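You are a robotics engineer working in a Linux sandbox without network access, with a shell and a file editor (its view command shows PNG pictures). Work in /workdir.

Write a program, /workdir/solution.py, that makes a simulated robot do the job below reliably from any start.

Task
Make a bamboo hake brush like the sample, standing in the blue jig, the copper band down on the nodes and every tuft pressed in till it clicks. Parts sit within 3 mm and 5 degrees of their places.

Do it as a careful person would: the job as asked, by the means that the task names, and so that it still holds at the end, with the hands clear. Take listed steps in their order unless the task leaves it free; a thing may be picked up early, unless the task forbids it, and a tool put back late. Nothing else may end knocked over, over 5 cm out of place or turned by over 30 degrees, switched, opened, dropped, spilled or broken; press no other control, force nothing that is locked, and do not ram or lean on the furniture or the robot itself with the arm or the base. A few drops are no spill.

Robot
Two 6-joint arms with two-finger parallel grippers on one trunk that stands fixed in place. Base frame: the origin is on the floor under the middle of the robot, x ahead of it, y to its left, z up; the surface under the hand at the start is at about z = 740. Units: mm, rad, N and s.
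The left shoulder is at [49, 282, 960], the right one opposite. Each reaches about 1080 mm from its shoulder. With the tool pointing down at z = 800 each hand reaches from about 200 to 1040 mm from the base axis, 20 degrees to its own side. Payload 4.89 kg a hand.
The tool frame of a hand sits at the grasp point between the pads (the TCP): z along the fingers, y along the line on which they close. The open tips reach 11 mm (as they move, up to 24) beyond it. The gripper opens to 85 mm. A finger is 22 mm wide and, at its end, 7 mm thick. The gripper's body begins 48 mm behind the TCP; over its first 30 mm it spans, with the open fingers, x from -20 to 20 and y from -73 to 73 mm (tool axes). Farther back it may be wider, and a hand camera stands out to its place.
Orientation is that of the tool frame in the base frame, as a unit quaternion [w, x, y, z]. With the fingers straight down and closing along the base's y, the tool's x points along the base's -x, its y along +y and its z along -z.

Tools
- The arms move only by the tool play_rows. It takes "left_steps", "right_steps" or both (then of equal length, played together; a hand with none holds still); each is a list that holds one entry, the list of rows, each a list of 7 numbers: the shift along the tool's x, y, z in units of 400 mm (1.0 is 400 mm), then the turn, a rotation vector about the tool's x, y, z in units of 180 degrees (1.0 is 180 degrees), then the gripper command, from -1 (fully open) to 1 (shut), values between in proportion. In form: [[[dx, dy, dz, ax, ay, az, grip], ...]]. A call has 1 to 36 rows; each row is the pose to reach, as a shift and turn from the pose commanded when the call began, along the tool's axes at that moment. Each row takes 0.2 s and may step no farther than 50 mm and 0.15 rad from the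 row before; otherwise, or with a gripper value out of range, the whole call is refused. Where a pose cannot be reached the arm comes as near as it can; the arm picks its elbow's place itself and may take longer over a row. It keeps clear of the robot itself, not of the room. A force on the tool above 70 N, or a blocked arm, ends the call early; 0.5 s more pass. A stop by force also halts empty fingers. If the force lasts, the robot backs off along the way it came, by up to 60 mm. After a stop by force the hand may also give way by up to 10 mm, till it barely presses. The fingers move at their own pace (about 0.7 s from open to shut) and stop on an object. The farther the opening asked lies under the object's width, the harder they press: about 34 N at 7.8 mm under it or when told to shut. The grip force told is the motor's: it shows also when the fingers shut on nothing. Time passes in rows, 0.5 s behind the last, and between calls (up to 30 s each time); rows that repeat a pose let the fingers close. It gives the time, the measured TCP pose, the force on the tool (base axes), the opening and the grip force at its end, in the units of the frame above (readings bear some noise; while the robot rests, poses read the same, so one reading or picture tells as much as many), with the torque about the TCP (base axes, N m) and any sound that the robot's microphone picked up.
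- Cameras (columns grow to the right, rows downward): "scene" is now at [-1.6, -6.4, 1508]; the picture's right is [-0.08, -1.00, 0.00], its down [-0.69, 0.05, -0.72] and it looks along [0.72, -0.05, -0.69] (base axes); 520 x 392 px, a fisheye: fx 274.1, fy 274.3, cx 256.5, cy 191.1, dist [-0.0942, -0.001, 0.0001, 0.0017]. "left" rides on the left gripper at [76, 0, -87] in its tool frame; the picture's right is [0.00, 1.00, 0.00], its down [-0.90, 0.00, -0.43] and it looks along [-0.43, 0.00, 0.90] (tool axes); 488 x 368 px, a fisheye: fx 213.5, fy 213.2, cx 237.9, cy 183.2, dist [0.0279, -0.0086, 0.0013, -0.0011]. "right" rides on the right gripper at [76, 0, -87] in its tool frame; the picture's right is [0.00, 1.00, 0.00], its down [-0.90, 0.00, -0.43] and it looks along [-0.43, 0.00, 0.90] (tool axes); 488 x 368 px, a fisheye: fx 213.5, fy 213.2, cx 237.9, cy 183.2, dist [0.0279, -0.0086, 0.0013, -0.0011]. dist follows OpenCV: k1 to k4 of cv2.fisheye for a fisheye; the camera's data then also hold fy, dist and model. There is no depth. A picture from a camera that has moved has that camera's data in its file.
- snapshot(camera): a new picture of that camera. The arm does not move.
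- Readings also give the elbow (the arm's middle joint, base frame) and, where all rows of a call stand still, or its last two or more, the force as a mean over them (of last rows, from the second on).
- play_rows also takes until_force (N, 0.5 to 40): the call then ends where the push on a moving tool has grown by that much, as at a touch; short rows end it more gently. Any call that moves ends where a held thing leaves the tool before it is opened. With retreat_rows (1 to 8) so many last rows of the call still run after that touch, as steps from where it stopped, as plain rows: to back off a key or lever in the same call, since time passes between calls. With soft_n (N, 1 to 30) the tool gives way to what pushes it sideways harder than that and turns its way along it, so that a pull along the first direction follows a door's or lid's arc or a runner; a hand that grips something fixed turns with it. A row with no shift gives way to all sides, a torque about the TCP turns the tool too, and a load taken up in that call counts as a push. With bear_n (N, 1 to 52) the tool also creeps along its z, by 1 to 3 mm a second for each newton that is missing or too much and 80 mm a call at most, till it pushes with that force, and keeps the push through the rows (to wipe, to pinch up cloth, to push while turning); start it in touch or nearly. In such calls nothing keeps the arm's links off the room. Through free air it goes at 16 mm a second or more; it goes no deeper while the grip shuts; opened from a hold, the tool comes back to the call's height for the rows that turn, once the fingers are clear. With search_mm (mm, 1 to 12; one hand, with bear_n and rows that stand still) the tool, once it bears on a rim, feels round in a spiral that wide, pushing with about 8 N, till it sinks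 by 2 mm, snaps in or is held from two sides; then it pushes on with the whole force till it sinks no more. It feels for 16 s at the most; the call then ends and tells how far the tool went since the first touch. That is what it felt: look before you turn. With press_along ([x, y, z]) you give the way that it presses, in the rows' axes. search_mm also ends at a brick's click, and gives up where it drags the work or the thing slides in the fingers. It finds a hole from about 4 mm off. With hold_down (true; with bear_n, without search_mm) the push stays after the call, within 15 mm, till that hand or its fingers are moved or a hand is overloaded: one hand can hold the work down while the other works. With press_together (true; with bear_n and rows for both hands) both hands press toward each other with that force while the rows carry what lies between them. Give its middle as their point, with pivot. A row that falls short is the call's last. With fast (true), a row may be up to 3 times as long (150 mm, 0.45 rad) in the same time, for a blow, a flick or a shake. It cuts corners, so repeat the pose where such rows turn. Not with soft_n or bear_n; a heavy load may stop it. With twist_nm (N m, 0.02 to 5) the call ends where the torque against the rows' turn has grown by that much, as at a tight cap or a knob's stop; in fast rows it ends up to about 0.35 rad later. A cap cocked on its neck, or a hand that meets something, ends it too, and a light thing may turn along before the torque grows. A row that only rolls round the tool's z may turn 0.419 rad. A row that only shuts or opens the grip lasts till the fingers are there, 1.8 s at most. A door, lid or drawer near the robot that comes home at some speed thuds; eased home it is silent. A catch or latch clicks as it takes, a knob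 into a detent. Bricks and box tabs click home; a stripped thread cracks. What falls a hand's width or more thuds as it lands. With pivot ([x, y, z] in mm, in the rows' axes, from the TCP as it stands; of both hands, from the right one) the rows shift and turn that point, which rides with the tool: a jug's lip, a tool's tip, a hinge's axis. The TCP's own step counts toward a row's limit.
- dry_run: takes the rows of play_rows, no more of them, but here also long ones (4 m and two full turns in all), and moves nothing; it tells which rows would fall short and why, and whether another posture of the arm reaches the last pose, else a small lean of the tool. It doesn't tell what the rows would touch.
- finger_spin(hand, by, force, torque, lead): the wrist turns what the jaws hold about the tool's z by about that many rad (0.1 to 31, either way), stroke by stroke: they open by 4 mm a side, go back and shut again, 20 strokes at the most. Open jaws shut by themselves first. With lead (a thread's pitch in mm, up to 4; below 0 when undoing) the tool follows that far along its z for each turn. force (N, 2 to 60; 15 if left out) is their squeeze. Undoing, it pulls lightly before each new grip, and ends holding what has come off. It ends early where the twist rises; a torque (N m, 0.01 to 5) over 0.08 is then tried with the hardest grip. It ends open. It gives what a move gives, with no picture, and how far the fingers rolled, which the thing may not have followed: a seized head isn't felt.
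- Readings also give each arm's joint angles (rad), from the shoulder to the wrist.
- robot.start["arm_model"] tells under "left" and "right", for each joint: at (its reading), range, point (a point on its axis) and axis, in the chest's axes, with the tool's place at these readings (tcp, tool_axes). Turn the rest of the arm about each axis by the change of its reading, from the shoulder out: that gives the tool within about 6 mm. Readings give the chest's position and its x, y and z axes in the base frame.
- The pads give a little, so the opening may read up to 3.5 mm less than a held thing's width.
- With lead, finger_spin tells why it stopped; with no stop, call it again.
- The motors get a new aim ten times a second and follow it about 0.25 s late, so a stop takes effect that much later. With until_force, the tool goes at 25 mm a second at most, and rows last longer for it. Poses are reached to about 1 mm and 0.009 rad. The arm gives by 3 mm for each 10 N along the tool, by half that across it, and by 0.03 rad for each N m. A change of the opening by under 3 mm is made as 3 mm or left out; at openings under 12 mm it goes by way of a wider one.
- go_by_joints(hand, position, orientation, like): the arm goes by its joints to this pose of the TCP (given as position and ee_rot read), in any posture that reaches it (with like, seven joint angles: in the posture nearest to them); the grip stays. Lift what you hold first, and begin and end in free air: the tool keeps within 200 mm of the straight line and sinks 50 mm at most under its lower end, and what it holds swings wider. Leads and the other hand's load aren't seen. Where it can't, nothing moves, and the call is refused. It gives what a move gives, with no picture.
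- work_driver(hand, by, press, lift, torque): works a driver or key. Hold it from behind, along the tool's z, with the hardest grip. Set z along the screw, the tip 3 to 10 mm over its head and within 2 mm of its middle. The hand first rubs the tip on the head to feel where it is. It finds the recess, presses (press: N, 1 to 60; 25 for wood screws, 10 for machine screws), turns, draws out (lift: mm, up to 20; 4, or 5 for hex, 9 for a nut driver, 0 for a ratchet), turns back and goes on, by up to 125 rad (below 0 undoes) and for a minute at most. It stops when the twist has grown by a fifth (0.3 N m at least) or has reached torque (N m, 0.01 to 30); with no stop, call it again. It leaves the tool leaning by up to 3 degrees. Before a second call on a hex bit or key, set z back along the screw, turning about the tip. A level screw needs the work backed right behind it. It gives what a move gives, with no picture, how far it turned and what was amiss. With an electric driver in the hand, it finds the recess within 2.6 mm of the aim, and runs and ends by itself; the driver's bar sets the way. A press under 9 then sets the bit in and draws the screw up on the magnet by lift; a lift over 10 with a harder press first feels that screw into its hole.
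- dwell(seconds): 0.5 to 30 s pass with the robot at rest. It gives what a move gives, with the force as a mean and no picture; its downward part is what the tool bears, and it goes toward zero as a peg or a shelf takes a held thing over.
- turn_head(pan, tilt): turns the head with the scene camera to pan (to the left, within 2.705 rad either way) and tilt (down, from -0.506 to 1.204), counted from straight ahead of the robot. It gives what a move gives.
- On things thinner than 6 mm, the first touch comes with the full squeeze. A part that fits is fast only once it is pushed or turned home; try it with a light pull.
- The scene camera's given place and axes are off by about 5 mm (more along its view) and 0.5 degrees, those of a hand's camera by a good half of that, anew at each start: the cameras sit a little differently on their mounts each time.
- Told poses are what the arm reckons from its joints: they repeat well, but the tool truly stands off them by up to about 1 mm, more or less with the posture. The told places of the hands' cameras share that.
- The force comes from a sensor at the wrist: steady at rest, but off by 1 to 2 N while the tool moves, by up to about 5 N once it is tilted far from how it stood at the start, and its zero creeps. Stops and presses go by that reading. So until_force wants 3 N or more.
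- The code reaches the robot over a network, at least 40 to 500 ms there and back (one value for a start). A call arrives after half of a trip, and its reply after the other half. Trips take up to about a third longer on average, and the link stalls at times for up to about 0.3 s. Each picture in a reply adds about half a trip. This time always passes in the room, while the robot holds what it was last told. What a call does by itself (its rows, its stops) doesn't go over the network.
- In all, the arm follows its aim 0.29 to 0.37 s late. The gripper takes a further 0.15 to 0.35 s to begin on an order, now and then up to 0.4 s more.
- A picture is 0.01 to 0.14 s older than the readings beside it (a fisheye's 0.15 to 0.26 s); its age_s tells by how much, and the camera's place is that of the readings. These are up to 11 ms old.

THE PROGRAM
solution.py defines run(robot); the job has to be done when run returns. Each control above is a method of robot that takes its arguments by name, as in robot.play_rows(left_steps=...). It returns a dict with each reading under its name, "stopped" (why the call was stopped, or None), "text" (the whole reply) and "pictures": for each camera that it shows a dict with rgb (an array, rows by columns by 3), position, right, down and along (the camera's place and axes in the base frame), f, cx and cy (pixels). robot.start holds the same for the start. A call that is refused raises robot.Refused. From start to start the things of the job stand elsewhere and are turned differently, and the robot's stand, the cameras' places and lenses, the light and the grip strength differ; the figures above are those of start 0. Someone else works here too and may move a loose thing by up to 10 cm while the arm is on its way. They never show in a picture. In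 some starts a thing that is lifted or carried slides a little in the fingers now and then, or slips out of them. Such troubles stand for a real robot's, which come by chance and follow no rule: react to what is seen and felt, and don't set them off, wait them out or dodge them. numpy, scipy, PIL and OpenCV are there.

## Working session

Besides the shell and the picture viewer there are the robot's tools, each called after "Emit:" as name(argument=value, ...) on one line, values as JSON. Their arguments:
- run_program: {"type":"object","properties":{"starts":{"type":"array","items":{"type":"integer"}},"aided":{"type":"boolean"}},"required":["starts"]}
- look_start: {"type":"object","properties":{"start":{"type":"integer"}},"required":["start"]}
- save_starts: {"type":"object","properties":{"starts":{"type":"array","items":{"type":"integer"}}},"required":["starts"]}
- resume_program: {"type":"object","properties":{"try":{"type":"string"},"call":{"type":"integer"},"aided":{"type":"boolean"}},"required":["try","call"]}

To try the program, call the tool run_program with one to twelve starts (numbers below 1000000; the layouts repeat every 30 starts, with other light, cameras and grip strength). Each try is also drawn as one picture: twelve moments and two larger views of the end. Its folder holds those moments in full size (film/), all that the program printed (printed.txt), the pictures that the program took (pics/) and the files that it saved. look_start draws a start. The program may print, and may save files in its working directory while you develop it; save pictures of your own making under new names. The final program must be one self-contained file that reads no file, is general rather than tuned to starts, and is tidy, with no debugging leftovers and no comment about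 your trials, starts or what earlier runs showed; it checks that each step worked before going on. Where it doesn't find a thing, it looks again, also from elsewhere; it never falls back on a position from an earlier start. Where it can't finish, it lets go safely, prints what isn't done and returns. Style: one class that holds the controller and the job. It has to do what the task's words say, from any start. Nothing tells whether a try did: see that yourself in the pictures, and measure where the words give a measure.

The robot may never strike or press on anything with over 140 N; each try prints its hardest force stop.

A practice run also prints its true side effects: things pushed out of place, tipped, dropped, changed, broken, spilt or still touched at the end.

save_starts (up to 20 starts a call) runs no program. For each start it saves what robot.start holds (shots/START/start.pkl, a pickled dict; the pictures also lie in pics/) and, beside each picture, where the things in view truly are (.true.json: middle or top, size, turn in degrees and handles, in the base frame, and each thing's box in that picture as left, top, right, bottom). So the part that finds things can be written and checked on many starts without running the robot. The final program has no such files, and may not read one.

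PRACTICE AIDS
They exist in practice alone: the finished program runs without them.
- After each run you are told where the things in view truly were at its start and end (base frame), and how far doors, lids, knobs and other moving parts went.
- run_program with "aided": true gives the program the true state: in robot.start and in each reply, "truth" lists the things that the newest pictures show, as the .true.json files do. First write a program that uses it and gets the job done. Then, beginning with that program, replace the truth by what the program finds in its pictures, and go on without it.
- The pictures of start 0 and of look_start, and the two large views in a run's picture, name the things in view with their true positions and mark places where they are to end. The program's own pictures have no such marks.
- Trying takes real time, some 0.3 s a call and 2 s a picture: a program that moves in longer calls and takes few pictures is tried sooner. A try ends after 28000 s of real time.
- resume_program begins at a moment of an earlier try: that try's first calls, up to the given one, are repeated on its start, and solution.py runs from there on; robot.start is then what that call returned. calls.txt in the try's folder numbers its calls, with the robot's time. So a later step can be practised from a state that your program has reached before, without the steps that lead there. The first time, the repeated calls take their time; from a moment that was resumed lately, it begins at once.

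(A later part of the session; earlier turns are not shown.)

```bash
cd /workdir; ls; wc -l src/*.py dev/*.py; cat src/a_head.py
```

```text
__pycache__
dev
mk.sh
pics
rel.py
runs
shots
solution.py
src
start0
summ.py
v
   194 src/a_head.py
   110 src/b_model.py
   117 src/c_motion.py
   367 src/d_vision.py
   134 src/e_plan.py
   363 src/f_job.py
    76 dev/base.py
    62 dev/cal1.py
    31 dev/cam.py
    14 dev/chk.py
    24 dev/col.py
    13 dev/col2.py
  1285 dev/core.py
    25 dev/e1.py
    23 dev/e2.py
    40 dev/e3.py
    37 dev/e4.py
    14 dev/e5.py
    64 dev/e6.py
     6 dev/ed.py
    16 dev/fitcol.py
    15 dev/lay.py
    14 dev/m1.py
     5 dev/m2.py
    16 dev/mont.py
    65 dev/off.py
     6 dev/t1.py
    12 dev/t10.py
    12 dev/t2.py
    32 dev/t3.py
    30 dev/t4.py
    15 dev/t5.py
     5 dev/t6.py
     7 dev/t7.py
    11 dev/t8.py
     4 dev/t9.py
    80 dev/wrap.py
  3344 total
"""Makes a bamboo hake brush in the jig: butt bar, five pipes, copper band, five tufts.

Lengths are in mm. Poses are 4 x 4 matrices in the board's frame: its origin lies on the parts
board under the middle of the jig, y runs along the jig's pocket and z points up. Things are
modelled as boxes and rods; the same models serve to find them in the hand cameras' pictures
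and to keep the hands clear of them.
"""
import re
from collections import namedtuple
from itertools import chain, islice, product
from types import SimpleNamespace

import cv2
import numpy as np
from numpy.linalg import inv, norm
from scipy.ndimage import map_coordinates
from scipy.spatial.transform import Rotation

DEG = np.pi / 180
UP = np.array([0.0, 0.0, 1.0])

Solid = namedtuple('Solid', 'round face pose half')
Part = namedtuple('Part', 'count half solids width depth entry hover aside')
Transfer = namedtuple('Transfer', 'hand grasp opening goal final')


def frame(shift=(0, 0, 0), turn=(0, 0, 0)):
    pose = np.eye(4)
    pose[:3, :3] = cv2.Rodrigues(np.array(turn, float))[0]
    pose[:3, 3] = shift
    return pose


def turn_of(pose):
    return Rotation.from_matrix(pose[:3, :3]).as_rotvec()


def apply(pose, points):
    return points @ pose[:3, :3].T + pose[:3, 3]


def nudged(pose, shift=(0, 0, 0), turn=(0, 0, 0)):
    """The pose shifted, and turned about its own origin, along the outer axes."""
    result = frame(turn=turn) @ pose
    result[:3, 3] = pose[:3, 3] + shift
    return result


def placed(pose, position):
    return nudged(pose, position - pose[:3, 3])


def distance(one, other):
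    return norm(one[:3, 3] - other[:3, 3])


def wrapped(angle):
    return (angle + np.pi) % (2 * np.pi) - np.pi


def turn_between(one, other):
    """The least rotation vector that takes one direction to the other."""
    axis = np.cross(one, other)
    return axis / max(norm(axis), 1e-9) * np.arctan2(norm(axis), np.dot(one, other))


def downward(heading, pitch=0.0):
    """The tool pointing down, turned about the vertical and leant about its closing line."""
    return frame(turn=heading * UP) @ frame(turn=(0, np.pi + pitch, 0))


def heading_of(tool):
    return np.arctan2(-tool[0, 1], tool[1, 1])


def box(face, centre, half):
    return Solid(False, face, frame(centre), np.array(half, float))


def rod(face, radius, low, high, y=0):
    half = np.array([radius, radius, (high - low) / 2])
    return Solid(True, face, frame((0, y, (low + high) / 2)), half)


def moved(solids, pose):
    return [solid._replace(pose=pose @ solid.pose) for solid in solids]


def thing_at(kind, pose):
    return SimpleNamespace(kind=kind, pose=pose)


SIDES = {'left': 1, 'right': -1}
SEARCH_CENTRE = (680, 0, 749)
PARKING = (430, 470, 1060)
CAMERA = np.array([76.0, 0.0, -87.0])
TIP, SHUT_TIP = 24.5, 24.2
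# How wide a gap the open fingers leave on each side of a part, and how clear they keep of others.
FITS = ((8, 4), (5, 2.5), (3.5, 1))
# Offsets along and across the fingers' pads at which to try again when a part does not go in.
PROBES = ((1.4, 0), (-1.4, 0), (0, 1.3), (0, -1.3), (2.8, 0), (-2.8, 0), (1.5, 1.5), (-1.5, -1.5),
          (1.5, -1.5), (-1.5, 1.5), (4.2, 0), (-4.2, 0))
CORNERS = np.array(list(product((-1, 1), repeat=3)))

# For each part: how many, half its size, its solids, its width in the fingers, how deep it is
# gripped, how far it goes into its seat, and how high over and how far beside the seat it waits.
ROW = 16.6 * np.arange(-2, 3)
NODE = 11.0
PARTS = {
    'bar': Part(1, np.array([12, 46, 14]),
                [box('walnut', (0, 0, 0), (12, 46, 14))]
                + [rod('hole', 7, 13, 14.05, y) for y in ROW],
                24.0, 12, 12, 12, 0),
    'pipe': Part(5, np.array([6.5, 6.5, 60]),
                 [rod('bamboo', 6.5, -60, 60), rod('bamboo', 7.8, NODE - 1, NODE + 1),
                  rod('hole', 4.5, 50, 60.05)],
                 12.8, 30, 24, 14, 14),
    'band': Part(1, np.array([11.5, 45, 7.5]),
                 [box('copper', (x, 0, 0), (2.25, 45, 7.5)) for x in (-9.25, 9.25)]
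                 + [box('copper', (0, y, 0), (11.5, 2.25, 7.5)) for y in (-42.75, 42.75)],
                 22.8, 13, 49, 14, 0),
    'tuft': Part(5, np.array([6.8, 6.8, 24.5]),
                 [rod('peg', 3.3, -24.5, -15.5), rod('red', 6, -15.5, -1.5),
                  rod('hair', 6.2, -1.5, 4.5), rod('hair', 7.2, 4.5, 21.5),
                  rod('hair', 6, 21.5, 24.4), rod('tip', 6, 24.4, 24.5)],
                 13.5, 24, 9, 22, 5),
    'jig': Part(0, np.array([40, 75, 13]), [box('iron', (0, 0, 0), (40, 75, 13))], 0, 0, 0, 0, 0),
}
JIG = frame((0, 0, 13))
SEATS = ([('bar', frame((0, 0, 28)))] + [('pipe', frame((0, y, 78))) for y in ROW]
         + [('band', frame((0, 0, 96.5)))] + [('tuft', frame((0, -y, 153.5))) for y in ROW])
SEAT_HEADINGS = {'bar': (-90, 90), 'pipe': (-90,), 'band': (-90, 90), 'tuft': (90,)}
BRUSH = [solid for kind, pose in SEATS for solid in moved(PARTS[kind].solids, pose)]

# The parts board with its two racks and the sample's stand.
BOARD = [box('table', (0, 0, -19), (900, 1200, 10)), box('wood', (0, 0, -4.5), (170, 450, 4.5)),
         box('wood', (-40, 244, 14), (20, 121, 14)), box('wood', (-40, -244, 8), (20, 121, 8)),
         box('wood', (120, -305, 13), (25, 65, 13))]
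STRAYS = box('wood', (0, 0, 0), (900, 1200, 45))
SAMPLE = moved(BRUSH, frame((120, -305, -10)))
# How a part can rest: its turn from upright in degrees, over how many degrees of heading it
# looks different, and the heights of the surfaces on which it may rest like that.
LOW, ANY = (-9, 0), (-9, 0, 16, 26, 28)
SUPPORT_FACES = ('table', 'wood', 'iron')
STANCES = {
    'bar': [((0, 0, 0), 180, ANY), ((90, 0, 0), 360, LOW), ((0, 90, 0), 360, ANY), ((0, 180, 0), 180, ANY)],
    'pipe': [((0, 0, 0), 1, LOW), ((90, 0, 0), 180, ANY)],
    'band': [((0, 0, 0), 180, ANY), ((90, 0, 0), 180, LOW), ((0, 90, 0), 180, ANY)],
    'tuft': [((0, 0, 0), 1, ANY), ((90, 0, 0), 360, ANY), ((0, 180, 0), 1, LOW)],
    'jig': [((0, 0, 0), 180, (0,))],
}
RACK_SLOTS = ([('pipe', frame((-40, 148 + 48 * k, 64))) for k in range(5)]
              + [('tuft', frame((-40, -148 - 48 * k, 31.5))) for k in range(5)])

# Clusters of colour in log(R/G), log(G/B) and log brightness, less those of the board's wood:
# the mean, the spreads and the three correlations.
COLOURS = [
    ('wood', (0.00, 0.00, -0.02), (0.025, 0.044, 0.190), (0.39, -0.35, -0.22)),
    ('table', (-0.19, -0.20, 0.01), (0.021, 0.033, 0.158), (0.03, -0.06, -0.18)),
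    ('iron', (-0.29, -0.39, -0.56), (0.040, 0.049, 0.270), (0.58, -0.12, -0.25)),
    ('walnut', (0.20, 0.19, -1.30), (0.051, 0.113, 0.244), (0.65, -0.57, -0.68)),
    ('walnut', (0.12, -0.02, -0.78), (0.061, 0.071, 0.200), (0.56, -0.23, -0.57)),
    ('copper', (0.61, 0.93, -1.01), (0.083, 0.262, 0.310), (0.88, -0.73, -0.69)),
    ('copper', (0.43, 0.39, -0.63), (0.072, 0.121, 0.249), (0.82, -0.35, -0.51)),
    ('bamboo', (0.09, 0.46, -0.60), (0.038, 0.113, 0.243), (0.66, -0.60, -0.61)),
    ('red', (0.82, -0.07, -0.80), (0.104, 0.082, 0.224), (-0.23, -0.20, -0.50)),
    ('hair', (-0.07, -0.11, -0.14), (0.037, 0.058, 0.307), (0.61, -0.64, -0.72)),
    ('hand', (-0.07, -0.10, -1.57), (0.039, 0.067, 0.315), (0.45, -0.19, -0.31)),
]
COLOUR_OF = {**{cluster[0]: cluster[0] for cluster in COLOURS}, 'tip': 'hair'}
# The share of a part's pixels that must have its colours; blur takes much of a tuft's pale hair.
LEAST_SHARE = {'bar': 0.5, 'pipe': 0.55, 'band': 0.5, 'tuft': 0.4, 'jig': 0.6}
KEY_COLOURS = {'bar': 'walnut', 'pipe': 'bamboo', 'band': 'copper', 'tuft': 'red', 'jig': 'iron'}


class BrushMaker:
    """The controller and the job. A step that goes wrong raises RuntimeError."""

    def __init__(self, robot):
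        self.robot = robot
        self.reading = robot.start
        self.hand = 'left'
        self.board = {hand: frame(SEARCH_CENTRE) for hand in SIDES}
        self.mount = {hand: np.eye(4) for hand in SIDES}
        self.aims = {hand: self.told(hand) for hand in SIDES}
        self.openings = {hand: 85.0 for hand in SIDES}
        self.wood = {}
        self.skins = {}
        self.unexplored = [box('wood', (0, 0, 0), (900, 1200, 180))]
        self.built = []
        self.loose = []
        self.held = None
        self.clicks = 0
```

```bash
cd /workdir; cat src/b_model.py src/c_motion.py
```

```text
    # ---- What stands where ----

    @staticmethod
    def solids_of(things):
        return [s for thing in things for s in moved(PARTS[thing.kind].solids, thing.pose)]

    def fixtures(self, without=None):
        built = self.solids_of([thing for thing in self.built if thing is not without])
        return BOARD + moved(PARTS['jig'].solids, JIG) + SAMPLE + built

    def others(self, thing=None):
        return self.solids_of([other for other in self.loose if other is not thing])

    @staticmethod
    def gripper(opening):
        """The hand's solids in the tool frame; the first four are the fingers."""
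        tip = np.interp(opening, (24, 45, 60, 85), (TIP, 22, 19.2, 11.2))
        links = ((11, 7.5, tip - 8, tip), (11, 13, tip - 30, tip - 8),
                 (14, 22, tip - 44, tip - 30), (20, 34, -55, tip - 42))
        solids = [box('hand', (0, side * (opening + thick) / 2, (back + front) / 2),
                      (wide, thick / 2, (front - back) / 2))
                  for wide, thick, back, front in links for side in (-1, 1)]
        return solids + [box('hand', (0, 0, -63), (20, 73, 15)),
                         box('hand', (0, 0, -91), (32, 73, 13)),
                         box('hand', (69, 0, -103), (31, 20, 21)),
                         box('hand', (-44, 0, -102), (14, 21, 19)),
                         rod('hand', 45, -290, -101)]

    @staticmethod
    def skin(solids, spacing):
        """Points all over the surface of the solids."""
        clouds = []
        for solid in solids:
            ticks = [np.linspace(-1, 1, int(2 * half / spacing) + 2) for half in solid.half]
            grid = np.stack(np.meshgrid(*ticks), -1).reshape(-1, 3)
            grid = grid[abs(grid).max(1) == 1]
            if solid.round:
                grid[:, :2] /= np.maximum(norm(grid[:, :2], axis=1), 1)[:, None]
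            clouds.append(apply(solid.pose, grid * solid.half))
        return np.vstack(clouds)

    @staticmethod
    def height_map(solids, margin):
        """The solids, widened by the margin, seen from above at 1 mm a cell."""
        ring = np.array([(np.cos(a), np.sin(a), z)
                         for a in np.arange(16) * np.pi / 8 for z in (-1, 1)])
        shapes = []
        for solid in solids:
            points = apply(solid.pose, (ring if solid.round else CORNERS) * solid.half)
            outline = (points[:, None, :2] + margin * ring[::2, :2]).reshape(-1, 2) + (500, 800)
            shapes.append((points[:, 2].max(), cv2.convexHull(np.int32(np.round(outline)))))
        heights = np.full((1601, 1001), -9, np.float32)
        for top, outline in sorted(shapes, key=lambda shape: shape[0]):
            cv2.fillConvexPoly(heights, outline, float(top))
        return heights

    @staticmethod
    def height_at(heights, points):
        cells = np.clip(np.round(points[..., :2] + (500, 800)), 0, (1000, 1600)).astype(int)
        return heights[cells[..., 1], cells[..., 0]]

    def clearance(self, heights, points):
        return (points[:, 2] - self.height_at(heights, points)).min()

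    def posture(self, hand, tool):
        """Whether the arm reaches the pose, the way it then points, and points on its wrist."""
        board = self.board[hand]
        pose = board @ tool
        side = SIDES[hand]
        shoulder = np.array(self.reading['chest position']) + (60, 420 * side, 0)
        wrist = pose[:3, 3] - 242 * pose[:3, 2]
        x, y, _ = wrist - shoulder
        pan = np.arctan2(y, x) + side * np.arcsin(134 / max(np.hypot(x, y), 135))
        ahead = np.array([np.cos(pan), np.sin(pan), 0])
        across = np.cross(UP, ahead)
        link = np.cross(pose[:3, 2], across)
        joint = wrist - 100 * link / max(norm(link), 1e-6)
        reach = np.hypot((joint - shoulder) @ ahead, joint[2] - shoulder[2])
        fits = (250 < reach < 795 and norm(link) > 0.45
                and abs(wrapped(heading_of(pose) - pan)) < 145 * DEG)
        spine = np.vstack([np.linspace(wrist, joint, 3),
                           np.linspace(joint, joint + 170 * side * across, 5)])
        points = (spine[:, None] + 50 * CORNERS[::2]).reshape(-1, 3)
        return fits, pan - turn_of(board)[2], apply(inv(board), points)

    @staticmethod
    def levelled(kind, pose):
        """The nearest pose in which the part would rest on a flat surface."""
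        if kind in ('pipe', 'tuft'):
            axis = pose[:3, 2]
            if abs(axis[2]) < 0.7:
                flat = np.cross(UP, axis)
                pose = nudged(pose, turn=np.arctan2(flat @ pose[:3, 1], flat @ pose[:3, 0]) * axis)
        index = abs(pose[2, :3]).argmax()
        return nudged(pose, turn=turn_between(pose[:3, index] * np.sign(pose[2, index]), UP))

    @staticmethod
    def half_height(kind, pose):
        return abs(pose[2, :3]) @ PARTS[kind].half

    @staticmethod
    def flips_needed(kind, pose):
        """Quarter turns about the closing line that the part needs to be upright."""
        upward = abs(pose[2, 2]) if kind == 'band' else pose[2, 2]
        if upward > 0.7:
            return 0
        if kind in ('pipe', 'tuft'):
            return 1 if upward > -0.7 else 2
        return 1 if abs(pose[2, 1]) > 0.7 else 2

    # ---- Moving ----

    def told(self, hand):
        w, x, y, z = self.reading[hand + '_ee_rot']
        return frame(self.reading[hand + '_position'], Rotation.from_quat([x, y, z, w]).as_rotvec())

    def tool(self):
        return inv(self.board[self.hand]) @ self.told(self.hand)

    def aim(self):
        return inv(self.board[self.hand]) @ self.aims[self.hand]

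    def width(self):
        return self.reading[self.hand + '_grip_width']

    def force(self):
        return self.board[self.hand][:3, :3].T @ self.reading[self.hand + '_ft_force']

    def between(self, start, end, step):
        """Poses from start to end, turning the way that the wrist's range allows."""
        pans = [self.posture(self.hand, pose)[1] for pose in (start, end)]
        first, last = (pan + wrapped(heading_of(pose) - pan) for pose, pan in zip((start, end), pans))
        lean = turn_of(end @ inv(frame(turn=(last - first) * UP) @ start))
        shift = end[:3, 3] - start[:3, 3]
        count = int(max(norm(shift) / step, np.hypot(last - first, norm(lean)) / 0.13)) + 1
        return [nudged(nudged(start, part * shift, part * (last - first) * UP),
                       turn=frame(turn=(part - 1) * (last - first) * UP)[:3, :3] @ (part * lean))
                for part in np.arange(1, count + 1) / count]

    def path(self, *legs):
        """Rows' poses along legs, each a pose and the step in mm with which to get there."""
        poses = [self.aim()]
        for pose, step in legs:
            poses += self.between(poses[-1], pose, step)
        return poses[1:]

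    def play(self, poses, openings=None, touch=None):
        """Moves the hand through the poses; tells whether a touch of so many N ended the move."""
        hand = self.hand
        todo = list(zip(poses, openings or [self.openings[hand]] * len(poses)))
        while todo:
            back, rows = inv(self.aim()), [[0.0] * 7]
            for pose, opening in todo[:36]:
                turn = turn_of(back @ pose) / np.pi
                if len(rows) > 1 and norm(turn - rows[-1][3:6]) > 0.146 / np.pi:
                    break
                rows.append([*(back @ pose)[:3, 3] / 400, *turn, 1 - 2 * opening / 85])
            last, self.openings[hand] = todo[len(rows) - 2]
            todo = todo[len(rows) - 1:]
            options = {'until_force': touch} if touch else {}
            self.reading = self.robot.play_rows(
                **{hand + '_steps': [np.array(rows[1:]).tolist()]}, **options)
            self.clicks += len(re.findall(r'heard:.*(?:snap|click)', self.reading['text']))
            tool = self.tool()
            astray = norm(turn_of(tool @ inv(last))) > 1.5 * DEG
            self.aims[hand] = self.board[hand] @ (tool if astray else placed(last, tool[:3, 3]))
            if self.held and self.width() < self.held.width - 4:
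                self.held = None
                raise RuntimeError('the part slipped out of the fingers')
            if self.reading['stopped'] and touch:
                return True
            if self.reading['stopped'] or (not touch and (astray or distance(tool, last) > 6)):
                raise RuntimeError(f"the {hand} arm fell short ({self.reading['stopped']})")
        return False

    def set_opening(self, opening):
        self.play([self.aim()] * 2, [opening] * 2)

    def travel(self, goal, opening=None):
        """Goes to the pose through free air, over whatever stands in the way."""
        start, before = self.aim(), self.openings[self.hand]
        opening = before if opening is None else opening
        solids = self.gripper(self.width() if self.held else max(before, opening))
        if self.held:
            solids += moved(PARTS[self.held.kind].solids, self.held.pose)
        points = self.skin(solids, 12)
        unknown = self.unexplored or [STRAYS] * int(norm((goal - start)[:2, 3]) > 60)
        heights = self.height_map(self.fixtures() + self.others() + unknown, 9)
        line = [start] + self.between(start, goal, 12)
        gaps = [self.clearance(heights, np.vstack([apply(pose, points),
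                                                   self.posture(self.hand, pose)[2]])) - 10
                for pose in line]
        lift, rest = [], self.between(start, goal, 45)
        if min(gaps) < 0:
            level = max(pose[2, 3] - gap for pose, gap in zip(line, gaps))
            rise = max(level - start[2, 3], 0)
            over_start = nudged(start, rise * UP)
            over_goal = nudged(goal, max(level - goal[2, 3], 0) * UP)
            if rise:
                lift = self.path((nudged(start, min(rise, 26) * UP), 14), (over_start, 45))
            rest = self.between(over_start, over_goal, 45) + self.between(over_goal, goal, 35)
            rest = lift[-1:] + rest
        rest += [goal] * 2
        self.play(lift + rest, [before] * len(lift) + [opening] * len(rest))

    def park(self):
        x, y, z = PARKING
        goal = placed(downward(0), (x, y * SIDES[self.hand], z))
        if distance(self.aims[self.hand], goal) > 10:
            self.travel(inv(self.board[self.hand]) @ goal)

    def use(self, hand):
        """Makes this hand the working one, with the other out of its way."""
        if hand != self.hand:
            self.park()
            self.hand = hand

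    def hands_for(self, position):
        y = apply(self.board[self.hand], position)[1]
        return sorted(SIDES, key=lambda hand: -SIDES[hand] * y - 110 * (hand == self.hand))

    @staticmethod
    def camera_over(point, heading, share=1.0):
        """The tool pose that puts the camera at the point, or only part of the way towards it."""
        tool = downward(heading)
        return placed(tool, np.array(point) - tool[:3, :3] @ (CAMERA * (share, 1, 1)))
```

```bash
cd /workdir; cat src/d_vision.py
```

```text
    # ---- Seeing ----

    def look(self):
        """A picture from the working hand, with each pixel's chance of having each colour."""
        hand = self.hand
        shot = self.robot.snapshot(camera=hand)['pictures'][hand]
        axes = np.column_stack([shot['right'], shot['down'], shot['along']])
        image = cv2.GaussianBlur(shot['rgb'].astype(np.float32), (0, 0), 0.7)
        logs = np.log(image + 2)
        tone = np.dstack([-np.diff(logs), np.log(image.mean(-1) + 2)])
        wood = tone[(abs(tone - (0.21, 0.37, 5.0)) < (0.11, 0.11, 0.7)).all(-1)]
        if len(wood) > 4000 or hand not in self.wood:
            self.wood[hand] = np.median(wood, 0) if len(wood) else np.array([0.2, 0.35, 5.0])
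        tone = np.float32(tone - self.wood[hand])
        odds = {}
        for name, mean, spread, (ab, ac, bc) in COLOURS:
            shape = np.linalg.cholesky(np.outer(spread, spread) * [[1, ab, ac], [ab, 1, bc], [ac, bc, 1]])
            off = np.square((tone - np.float32(mean)) @ np.float32(inv(shape).T)).sum(-1)
            odds[name] = odds.get(name, 0) + (1 + off / 6) ** -4.5 / float(np.diag(shape).prod())
        total = sum(odds.values())
        return SimpleNamespace(
            hand=hand, lens=shot, image=image, light=tone[..., 2],
            chance={name: value / total for name, value in odds.items()},
            told=frame(shot['position'], Rotation.from_matrix(axes).as_rotvec()),
            gripper=moved(self.gripper(self.width()), self.told(hand)))

    def eye(self, view):
        return inv(self.board[view.hand]) @ view.told @ self.mount[view.hand]

    def fingers_in(self, view):
        return moved(view.gripper[:10], inv(self.board[view.hand]))

    @staticmethod
    def bend(lens, angle):
        return angle * np.polyval([*lens['dist'][::-1], 1], angle ** 2)

    def project(self, view, eye, points):
        lens = view.lens
        local = (points - eye[:3, 3]) @ eye[:3, :3]
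        off = np.maximum(norm(local[..., :2], axis=-1, keepdims=True), 1e-9)
        bent = self.bend(lens, np.minimum(np.arctan2(off, local[..., 2:]), 1.5))
        return local[..., :2] / off * bent * (lens['f'], lens['fy']) + (lens['cx'], lens['cy'])

    def rays(self, view, eye, pixels):
        lens = view.lens
        flat = (pixels - (lens['cx'], lens['cy'])) / (lens['f'], lens['fy'])
        bent = np.maximum(norm(flat, axis=-1, keepdims=True), 1e-9)
        table = np.linspace(0, 1.5, 300)
        angle = np.interp(bent, self.bend(lens, table), table)
        return np.concatenate([flat / bent * np.sin(angle), np.cos(angle)], -1) @ eye[:3, :3].T

    @staticmethod
    def in_picture(view, pixels):
        """Whether the pixels lie in the lens's circle and above the gripper's body."""
        height, width = view.light.shape
        inside = norm(pixels - (width / 2, height / 2), axis=-1) < 0.467 * width
        return inside & (pixels[..., 1] > 3) & (pixels[..., 1] < 0.79 * height)

    @staticmethod
    def trace(solids, origins, rays):
        """For each ray, the distance to the first solid that it meets and that solid's index."""
        depth, index = np.full(len(rays), np.inf), np.full(len(rays), -1)
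        for number, solid in enumerate(solids):
            axes = solid.pose[:3, :3].T
            start = axes @ np.atleast_2d(origins - solid.pose[:3, 3]).T
            way = axes @ rays.T + 1e-12
            middle, spread = -start / way, solid.half[:, None] / abs(way)
            if solid.round:
                square = way[0] ** 2 + way[1] ** 2
                middle[:2] = -(start[0] * way[0] + start[1] * way[1]) / square
                gap = middle[0] ** 2 - (start[0] ** 2 + start[1] ** 2 - solid.half[0] ** 2) / square
                spread[:2] = np.sign(gap) * np.sqrt(abs(gap))
            enter, leave = (middle - spread).max(0), (middle + spread).min(0)
            hit = (enter < leave) & (enter > 0) & (enter < depth)
            depth[hit], index[hit] = enter[hit], number
        return depth, index

    @staticmethod
    def towards(solids, origin, rays):
        """Those of the solids that may lie in the bundle of rays."""
        middle = rays.mean(0) / norm(rays.mean(0))
        cone = np.arccos(np.clip((rays @ middle).min(), -1, 1))
        offsets = np.array([solid.pose[:3, 3] for solid in solids]).reshape(-1, 3) - origin
        sizes = np.array([norm(solid.half) for solid in solids])
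        ranges = norm(offsets, axis=1)
        angles = np.arccos(np.clip(offsets @ middle / ranges, -1, 1))
        near = (ranges < sizes) | (angles < cone + np.arcsin(np.minimum(sizes / ranges, 1)))
        return [solid for solid, keep in zip(solids, near) if keep]

    def judge(self, kind, poses, views, around, taken=()):
        """A function that tells how well a pose near these explains the pictures.

        It gives the score, the share of the part's pixels that have the right colour, and their
        number. Pixels hidden by the solids around, or showing the taken ones, do not count.
        """
        part = PARTS[kind]
        corners = np.vstack([apply(pose, CORNERS * (part.half + 7)) for pose in poses])
        bundles = []
        for view in views:
            eye = self.eye(view)
            outline = self.project(view, eye, corners)
            low = np.maximum(outline.min(0), 0).astype(int)
            high = np.minimum(outline.max(0), view.light.shape[::-1]).astype(int)
            if (high <= low).any():
                continue
            stride = int(np.sqrt(np.prod(high - low) / 2500)) + 1
            pixels = np.mgrid[low[0]:high[0]:stride, low[1]:high[1]:stride].reshape(2, -1).T
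            pixels = pixels[self.in_picture(view, pixels)]
            if not len(pixels):
                continue
            rays, origin = self.rays(view, eye, pixels), eye[:3, 3]
            limit = self.trace(self.towards(around + self.fingers_in(view), origin, rays),
                               origin, rays)[0] + 1
            if taken:
                limit[self.trace(self.towards(taken, origin, rays), origin, rays)[1] >= 0] = 0
            at = pixels[:, 1], pixels[:, 0]
            chances = [view.chance[COLOUR_OF[s.face]][at] if s.face in COLOUR_OF
                       else np.full(len(rays), 0.5) for s in part.solids]
            bundles.append(np.column_stack([np.tile(origin, (len(rays), 1)), rays, limit,
                                            np.full(len(rays), stride ** 2), view.light[at], *chances]))
        data = np.vstack(bundles or [np.zeros((0, 9 + len(part.solids)))])
        origins, rays, (limit, area, light), chances = data[:, :3], data[:, 3:6], data[:, 6:9].T, data[:, 9:]
        holes = np.array([solid.face == 'hole' for solid in part.solids])
        plain = np.array([solid.face in COLOUR_OF for solid in part.solids])

        def verdict(pose):
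            depth, index = self.trace(moved(part.solids, pose), origins, rays)
            seen = np.flatnonzero(depth < limit)
            body, hollow = seen[plain[index[seen]]], seen[holes[index[seen]]]
            if not len(body):
                return 0.0, 0.0, 0.0
            size = area[body].sum()
            share = chances[body, index[body]] @ area[body] / size
            score = 2 * (share - 0.8 * LEAST_SHARE[kind]) * size
            if len(hollow):
                darker = light[body].mean() - light[hollow].mean()
                score += area[hollow].sum() * np.clip(2 * darker, -1, 1.5)
            return score, share, size
        return verdict

    @staticmethod
    def freedoms(kind, pose, tumbled=False):
        """Ways in which a resting part can be off, each about 1 mm at the part's ends."""
        part = PARTS[kind]
        ways = np.diag([1, 1, 1, *[1 / part.half.max()] * 3])
        if tumbled:
            return ways
        standing_rod = part.solids[0].round and abs(pose[2, 2]) > 0.7
        return ways[[0, 1] if standing_rod else [0, 1, 5]]

    @staticmethod
    def align(verdict, pose, ways, steps=(4, 2, 1, 0.5)):
        """Slides the pose along the ways as long as that explains the pictures better."""
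        best = verdict(pose)[0]
        for step in steps:
            for _ in range(6):
                before = best
                for way in step * np.vstack([ways, -ways]):
                    trial = nudged(pose, way[:3], way[3:])
                    score = verdict(trial)[0]
                    if score > best:
                        pose, best = trial, score
                if best == before:
                    break
        return pose

    @staticmethod
    def contours(solid, origin):
        """Points and directions along the solid's edges and, for a rod, its outline."""
        half, lines = solid.half, []
        if solid.round:
            angles = np.arange(40) * np.pi / 20
            circle = np.column_stack([np.cos(angles), np.sin(angles), 0 * angles])
            lines += [(circle * half + z * UP, np.cross(UP, circle)) for z in (-half[2], half[2])]
            x, y, _ = apply(inv(solid.pose), origin)
            spread = np.arccos(min(half[0] / max(np.hypot(x, y), 1e-6), 1))
            sides = np.arctan2(y, x) + np.array([-spread, spread])
            rails = [(2, half * (np.cos(a), np.sin(a), 0)) for a in sides] if spread else []
        else:
            rails = [(axis, half * corner * (np.arange(3) != axis))
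                     for axis in range(3) for corner in CORNERS if corner[axis] > 0]
        for axis, middle in rails:
            along = np.outer(np.arange(1.5 - half[axis], half[axis] - 1, 1.5), np.eye(3)[axis])
            lines.append((middle + along, np.tile(np.eye(3)[axis], (len(along), 1))))
        points, directions = map(np.vstack, zip(*lines))
        return apply(solid.pose, points), directions @ solid.pose[:3, :3].T

    def match_edges(self, view, kind, pose, around):
        """Finds the part's edges in the picture near where the pose puts them.

        Gives the edge points in the part's frame, the pixels where they are seen, the
        directions across the edges, and weights.
        """
        eye = self.eye(view)
        origin = eye[:3, 3]
        own = moved(PARTS[kind].solids, pose)
        points, directions = map(np.vstack, zip(*(self.contours(solid, origin) for solid in own)))
        pixels = self.project(view, eye, points)
        along = self.project(view, eye, points + 0.1 * directions) - pixels
        normals = along[:, ::-1] * (1, -1) / np.maximum(norm(along, axis=1), 1e-9)[:, None]
        keep = self.in_picture(view, pixels) & (norm(along, axis=1) > 0.02)

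        sides = np.array([0, -1.6, -0.5, 0.5, 1.6])[:, None, None]
        rays = self.rays(view, eye, pixels + sides * normals).reshape(-1, 3)
        scene = [solid._replace(half=solid.half - 0.02) for solid in own]
        scene += self.towards(around + self.fingers_in(view), origin, rays)
        depth, index = (result.reshape(5, -1) for result in self.trace(scene, origin, rays))
        names = sorted({solid.face for solid in scene} | {'hand'})
        faces = np.array([names.index(solid.face) for solid in scene] + [-1])[index[1:]]
        reach = norm(points - origin, axis=1)
        keep &= (depth[0] > reach - 0.5) & (faces != names.index('hand')).all(0)
        keep &= (faces[0] == faces[1]) & (faces[1] != faces[2]) & (faces[2] == faces[3])
        keep &= ~((index[2:4] >= len(own)) & (depth[2:4] < reach + 3)).any(0)
        normals[faces[1] > faces[2]] *= -1
        points, pixels, normals = points[keep], pixels[keep], normals[keep]
        pairs = np.sort(faces[1:3, keep], 0).T @ (100, 1)

        offsets = np.arange(-2.5, 2.6, 0.25)
        samples = pixels[:, None] + offsets[:, None] * normals[:, None]
        profiles = np.stack([map_coordinates(view.image[..., channel], samples.T[::-1], order=3,
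                                             prefilter=False, mode='nearest').T
                             for channel in range(3)], -1)
        slopes, weights = np.zeros(profiles.shape[:2]), np.zeros(len(points))
        for pair in np.unique(pairs):
            group = pairs == pair
            contrast = (profiles[group, 15] - profiles[group, 5]).mean(0)
            slopes[group] = np.gradient(profiles[group] @ contrast / (norm(contrast) + 1e-6), 0.25, axis=1)
            weights[group] = 1 / max(group.sum(), 25)
        peak = slopes[:, 1:-1].argmax(1) + 1
        left, top, right = (slopes[np.arange(len(peak)), peak + k] for k in (-1, 0, 1))
        found = offsets[peak] + 0.125 * (right - left) / np.maximum(2 * top - left - right, 1e-6)
        good = (top >= np.maximum(left, right)) & (top > 1.5)
        weights *= top ** 2 / (top ** 2 + 36)
        return (apply(inv(pose), points[good]), (pixels + found[:, None] * normals)[good],
                normals[good], weights[good])

    def solve(self, model, matches, spreads, noise):
        """The parameters, expected within their spreads, that lay the edges where they are seen.

        For each view's matches, the model turns the parameters into the poses of eye and part.
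        The noise is the error, in pixels, that the points of one edge have in common.
        """
        def errors(values):
            gaps = []
            for view, (points, pixels, normals, _) in matches:
                eye, pose = model(view, values)
                gaps.append(((self.project(view, eye, apply(pose, points)) - pixels) * normals).sum(1))
            return np.concatenate(gaps)

        weights = np.concatenate([match[3] for _, match in matches]) / noise ** 2
        prior = np.diag(1 / np.square(spreads))
        values = np.zeros(len(spreads))
        for scale in (4, 1.5, 0.7, 0.4, 0.4):
            gaps = errors(values)
            slopes = np.array([errors(values + 0.01 * unit) - gaps for unit in np.eye(len(values))]) / 0.01
            weighted = slopes * weights / (1 + (gaps / scale) ** 2)
            values = values - np.linalg.solve(weighted @ slopes.T + prior,
                                              weighted @ gaps + prior @ values)
        return values

    def sharpen(self, kind, expected, pose, views, around, ways, spreads):
        """Fits the part's edges, starting from the pose, within the spreads of the expected one."""
        def model(view, values):
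            twist = values @ ways
            return self.eye(view), nudged(expected, twist[:3], twist[3:])

        for _ in range(2):
            matches = [(view, self.match_edges(view, kind, pose, around)) for view in views]
            pose = model(views[0], self.solve(model, matches, spreads, 0.3))[1]
        return pose

    def end_for_end(self, pose, view):
        """A pipe's pose, reversed if need be: its open end has a dark bore and the node near it."""
        def light(points):
            pixels = self.project(view, self.eye(view), points)
            return map_coordinates(view.light, pixels.T[::-1], order=1, mode='nearest')

        middle, axis = pose[:3, 3], pose[:3, 2]
        if abs(axis[2]) > 0.7:
            ring = (middle + 60 * UP) + CORNERS[::2] * (3.9, 3.9, 0)
            bore = np.median(light(ring)) - light(middle[None] + 60 * UP)[0] > 0.22
            right = bore == (axis[2] > 0)
        else:
            lines = [light(middle + 6.5 * UP + np.outer(node + np.arange(-4, 4.1, 0.5), axis))
                     for node in (NODE, -NODE)]
            dips = [(line[0] + line[-1]) / 2 - line.min() for line in lines]
            right = dips[0] > dips[1]
        return pose if right else pose @ frame(turn=(np.pi, 0, 0))

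    def measure(self, thing, views):
        """Updates the pose of a resting thing from close pictures, the first from above it."""
        kind, around = thing.kind, self.fixtures() + self.others(thing)
        ways = self.freedoms(kind, thing.pose)
        pose = self.align(self.judge(kind, [thing.pose], views, around), thing.pose, ways)
        if self.judge(kind, [pose], views[-1:], around)(pose)[1] < LEAST_SHARE[kind]:
            raise RuntimeError(f'the {kind} is not where it was')
        if kind == 'pipe':
            pose = self.end_for_end(pose, views[0])
        thing.pose = self.sharpen(kind, pose, pose, views, around, ways, [2] * len(ways))

    def patches(self, kind, view, known):
        """Rays to the patches of the part's colour that the known solids do not account for."""
        eye = self.eye(view)
        mask = np.uint8(view.chance[KEY_COLOURS[kind]] > 0.5)
        if kind != 'tuft':
            mask = cv2.morphologyEx(mask, cv2.MORPH_OPEN, np.ones((2, 2)))
        pixels = np.argwhere(mask)[:, ::-1]
        known = [solid._replace(half=solid.half + 3) for solid in known + self.fingers_in(view)]
        hidden = self.trace(known, eye[:3, 3], self.rays(view, eye, pixels))[1] >= 0
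        mask[tuple(pixels[hidden | ~self.in_picture(view, pixels)].T[::-1])] = 0
        _, _, stats, centres = cv2.connectedComponentsWithStats(mask)
        areas, centres = stats[1:, cv2.CC_STAT_AREA], centres[1:]
        order = [k for k in np.argsort(-areas) if areas[k] >= (5 if kind == 'tuft' else 40)]
        rays = self.rays(view, eye, centres[order])
        return rays[rays[:, 2] < -0.35][:8]

    def guesses(self, kind, views, around):
        """Groups of poses at rest, each of which would show the part at a patch of its colour."""
        part = PARTS[kind]
        alike = [solid for solid in around if solid.face == KEY_COLOURS[kind]]
        key = next(s.pose[:3, 3] for s in part.solids if s.face == KEY_COLOURS[kind]) * UP
        heights = self.height_map([solid for solid in around if solid.face in SUPPORT_FACES], 0)
        groups = []
        for view in views:
            origin = self.eye(view)[:3, 3]
            for ray, (turn, span, supports) in product(self.patches(kind, view, alike), STANCES[kind]):
                stance = frame(turn=np.array(turn) * DEG)
                for support in supports:
                    level = support + self.half_height(kind, stance) + apply(stance, key)[2]
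                    point = origin + ray * (level - origin[2]) / ray[2]
                    borne = (abs(self.height_at(heights, point + 8 * CORNERS) - support) < 1).any()
                    if (borne or not around) and not any(
                            turn == other and norm(point - place) < 6 for other, place, _ in groups):
                        poses = [nudged(stance, turn=yaw * DEG * UP) for yaw in range(0, span, 15)]
                        groups.append((turn, point, [placed(p, point - apply(p, key)) for p in poses]))
        return [poses for _, _, poses in groups]

    def stands_out(self, kind, pose, views, around, taken):
        """Whether the colour ends on both sides of the part, as it does not on a large patch."""
        shifts = [(2 * PARTS[kind].half[0] + 8) * np.array([np.cos(a), np.sin(a), 0])
                  for a in np.arange(4) * np.pi / 4]
        pairs = [[nudged(pose, shift), nudged(pose, -shift)] for shift in shifts]
        verdict = self.judge(kind, sum(pairs, []), views, around, taken)
        return any(max(verdict(other)[1] for other in pair) < 0.7 * LEAST_SHARE[kind]
                   for pair in pairs)

    def find(self, kind, views, groups, around):
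        """The parts of this kind that the pictures show near the groups of poses, best first."""
        alike = [solid for solid in around if solid.face == KEY_COLOURS[kind]]
        offers = []
        for poses in groups:
            verdict = self.judge(kind, poses, views, around, alike)
            pose = max(poses, key=lambda option: verdict(option)[0])
            if verdict(pose)[1] > 0.45 * LEAST_SHARE[kind]:
                verdict = self.judge(kind, [pose], views, around, alike)
                pose = self.align(verdict, pose, self.freedoms(kind, pose), (4, 2, 1))
                offers.append((verdict(pose)[0], pose))
        found = []
        for score, pose in sorted(offers, key=lambda offer: -offer[0]):
            if score > 0 and all(distance(pose, other.pose) > 11 for other in found):
                taken = alike + self.solids_of(found)
                own, share, size = self.judge(kind, [pose], views, around, taken)(pose)
                if (own > 0.4 * score and share > LEAST_SHARE[kind] and size > 80
                        and self.stands_out(kind, pose, views, around, taken)):
                    found.append(thing_at(kind, pose))
        return found
```

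```bash
cd /workdir; cat src/e_plan.py
```

```text
    # ---- Planning ----

    def ground(self, solids):
        """Height maps of the solids: for the fingers at each fit, for the body, and for room."""
        tall = [solid for solid in solids if solid.pose[2, 3] > 60]
        return SimpleNamespace(fingers=[self.height_map(solids, margin) for _, margin in FITS],
                               body=self.height_map(solids, 6),
                               room=np.maximum(self.height_map(solids, 28), self.height_map(tall, 85)))

    def has_room(self, hand, tool, opening, fit, ground):
        reaches, _, wrist = self.posture(hand, tool)
        if opening not in self.skins:
            solids = self.gripper(opening)
            self.skins[opening] = self.skin(solids[:4], 3), self.skin(solids[4:], 9)
        fingers, body = self.skins[opening]
        return (reaches and self.clearance(ground.fingers[fit], apply(tool, fingers)) > 1
                and self.clearance(ground.body, np.vstack([apply(tool, body), wrist])) > 5)

    def grasps(self, thing, ground, pitches, plain=False):
        """Ways to take the part, easiest first: hand, tool in the part's frame, pitch, opening."""
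        kind, part = thing.kind, PARTS[thing.kind]
        level = self.levelled(kind, thing.pose)
        top, middle = self.half_height(kind, level), level[:3, 3]
        standing = top > 20
        if standing and part.solids[0].round:
            lines = [(heading * DEG, part.width) for heading in range(-180, 180, 15)]
        else:
            lines = [(np.arctan2(-sign * level[0, i], sign * level[1, i]), 2 * part.half[i])
                     for i in range(3) for sign in (1, -1)
                     if part.half[i] < 20 and abs(level[2, i]) < 0.5]
        depths = [min(part.depth, 2 * top - 1.5)]
        offsets = (0, 14, -14, 28, -28, 36, -36)
        if standing:
            depths, offsets = [part.depth, max(part.depth - 6, 12)], (0, 5, -5)
        elif kind == 'tuft':
            middle, offsets = apply(level, 10 * UP), (0, 5, -5, 12, -12, 18, -18)

        usual = SEAT_HEADINGS[kind][0] * DEG if standing else heading_of(self.aim())
        hands = self.hands_for(middle)

        def effort(option):
            hand, (heading, _), pitch, offset, depth, fit = option
            return (8 * hands.index(hand) + abs(wrapped(heading - usual)) / 2 + pitches.index(pitch)
                    + abs(offset) / 4 + (depths[0] - depth) / 2 + 2.5 * fit)

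        options = product(hands, lines, pitches, (0,) if plain else offsets, depths, range(len(FITS)))
        for hand, (heading, width), pitch, offset, depth, fit in sorted(options, key=effort):
            tool = downward(heading, pitch * DEG)
            pad = (0, 0, TIP - 10) if standing else (-7 * np.sign(round(tool[2, 0], 3)), 0, TIP - 3)
            position = middle + offset * downward(heading)[:3, 0] - tool[:3, :3] @ pad
            position[2] = level[2, 3] + top - depth - TIP * tool[2, 2] + 11 * abs(tool[2, 0])
            grasp = inv(level) @ placed(tool, position)
            opening = width + 2 * FITS[fit][0]
            if self.has_room(hand, thing.pose @ grasp, opening, fit, ground):
                yield hand, grasp, pitch, opening

    def set_downs(self, thing, hand, grasp, pitch, opening, ground):
        """Transfers that leave the part in an open place on the board, nearest first."""
        spots = np.array(list(product(range(-140, 141, 20), range(-420, 421, 35), [0])), float)
        spots = spots[self.height_at(ground.room, spots) == 0]
        ranges = norm((spots - thing.pose[:3, 3])[:, :2], axis=1)
        start = heading_of(thing.pose @ grasp)
        headings = sorted(np.arange(-180, 180, 45) * DEG, key=lambda h: abs(wrapped(h - start)))
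        outline = CORNERS * PARTS[thing.kind].half
        for spot, heading in product(spots[np.argsort(ranges + 500 * (ranges < 30))[:40]], headings):
            goal = downward(heading, pitch * DEG) @ inv(grasp)
            goal = placed(goal, spot + self.half_height(thing.kind, goal) * UP)
            if ((self.height_at(ground.room, apply(goal, outline)) <= 0).all()
                    and self.has_room(hand, goal @ grasp, opening, 0, ground)):
                yield Transfer(hand, grasp, opening, goal, False)

    def direct(self, thing, seat, ground):
        """A transfer straight into the seat, if there is one."""
        if self.flips_needed(thing.kind, thing.pose):
            return None
        for hand, grasp, _, opening in self.grasps(thing, ground, (0,), plain=True):
            start = heading_of(thing.pose @ grasp)
            for heading in sorted(SEAT_HEADINGS[thing.kind], key=lambda h: abs(h * DEG - start)):
                goal = placed(downward(heading * DEG) @ inv(grasp), seat[:3, 3])
                if self.posture(hand, goal @ grasp)[0]:
                    return Transfer(hand, grasp, opening, goal, True)
        return None

    def flips(self, thing, now, later):
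        """Transfers that bring the part a quarter turn nearer to upright."""
        needed = self.flips_needed(thing.kind, thing.pose)
        grasps = self.grasps(thing, now, (-45, -60, 45, 30, -30, 60)) if needed else ()
        for hand, grasp, pitch, opening in islice(grasps, 30):
            after = pitch - 90 * np.sign(pitch)
            if self.flips_needed(thing.kind, downward(0, after * DEG) @ inv(grasp)) < needed:
                yield from islice(self.set_downs(thing, hand, grasp, after, opening, later), 6)

    def shifts(self, thing, now, later):
        """Transfers that only move the part to an open place."""
        for way in islice(self.grasps(thing, now, (0, 20, -20, 35, -35, 50, -50, 58, -58)), 6):
            yield from islice(self.set_downs(thing, *way, later), 24)

    def route(self, thing, seat, now, later):
        """The first transfer on a way that ends with the part in its seat, or None."""
        transfer = self.direct(thing, seat, later)
        if transfer:
            return transfer
        for transfer in chain(islice(self.flips(thing, now or later, later), 12),
                              self.shifts(thing, now, later) if now else ()):
            if self.route(thing_at(thing.kind, transfer.goal), seat, None, later):
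                return transfer
        return None

    def choose(self, things, seat, coming=()):
        """One of the things and its next transfer; failing that, a neighbour to move away.

        The solids that are coming will stand in the way of all but this transfer.
        """
        def grounds(thing, extra):
            solids = self.fixtures() + self.others(thing)
            now = self.ground(solids)
            return now, self.ground(solids + extra) if extra else now

        maps = [grounds(thing, list(coming)) for thing in things]
        direct = [(thing, self.direct(thing, seat, later)) for thing, (_, later) in zip(things, maps)]
        direct = [(thing, transfer) for thing, transfer in direct if transfer]
        if direct:
            return min(direct, key=lambda pair: distance(pair[0].pose, seat) - 100 * pair[1].opening)
        for thing, (now, later) in zip(things, maps):
            transfer = self.route(thing, seat, now, later)
            if transfer:
                return thing, transfer
        for thing in things:
            surroundings = box('wood', (*thing.pose[:2, 3], 0), (85, 85, 1))
            for other in sorted(self.loose, key=lambda other: distance(other.pose, thing.pose)):
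                if other is not thing and distance(other.pose, thing.pose) < 110:
                    for transfer in self.shifts(other, *grounds(other, [surroundings, *coming])):
                        return other, transfer
        raise RuntimeError(f'no room to take a {things[0].kind}')
```

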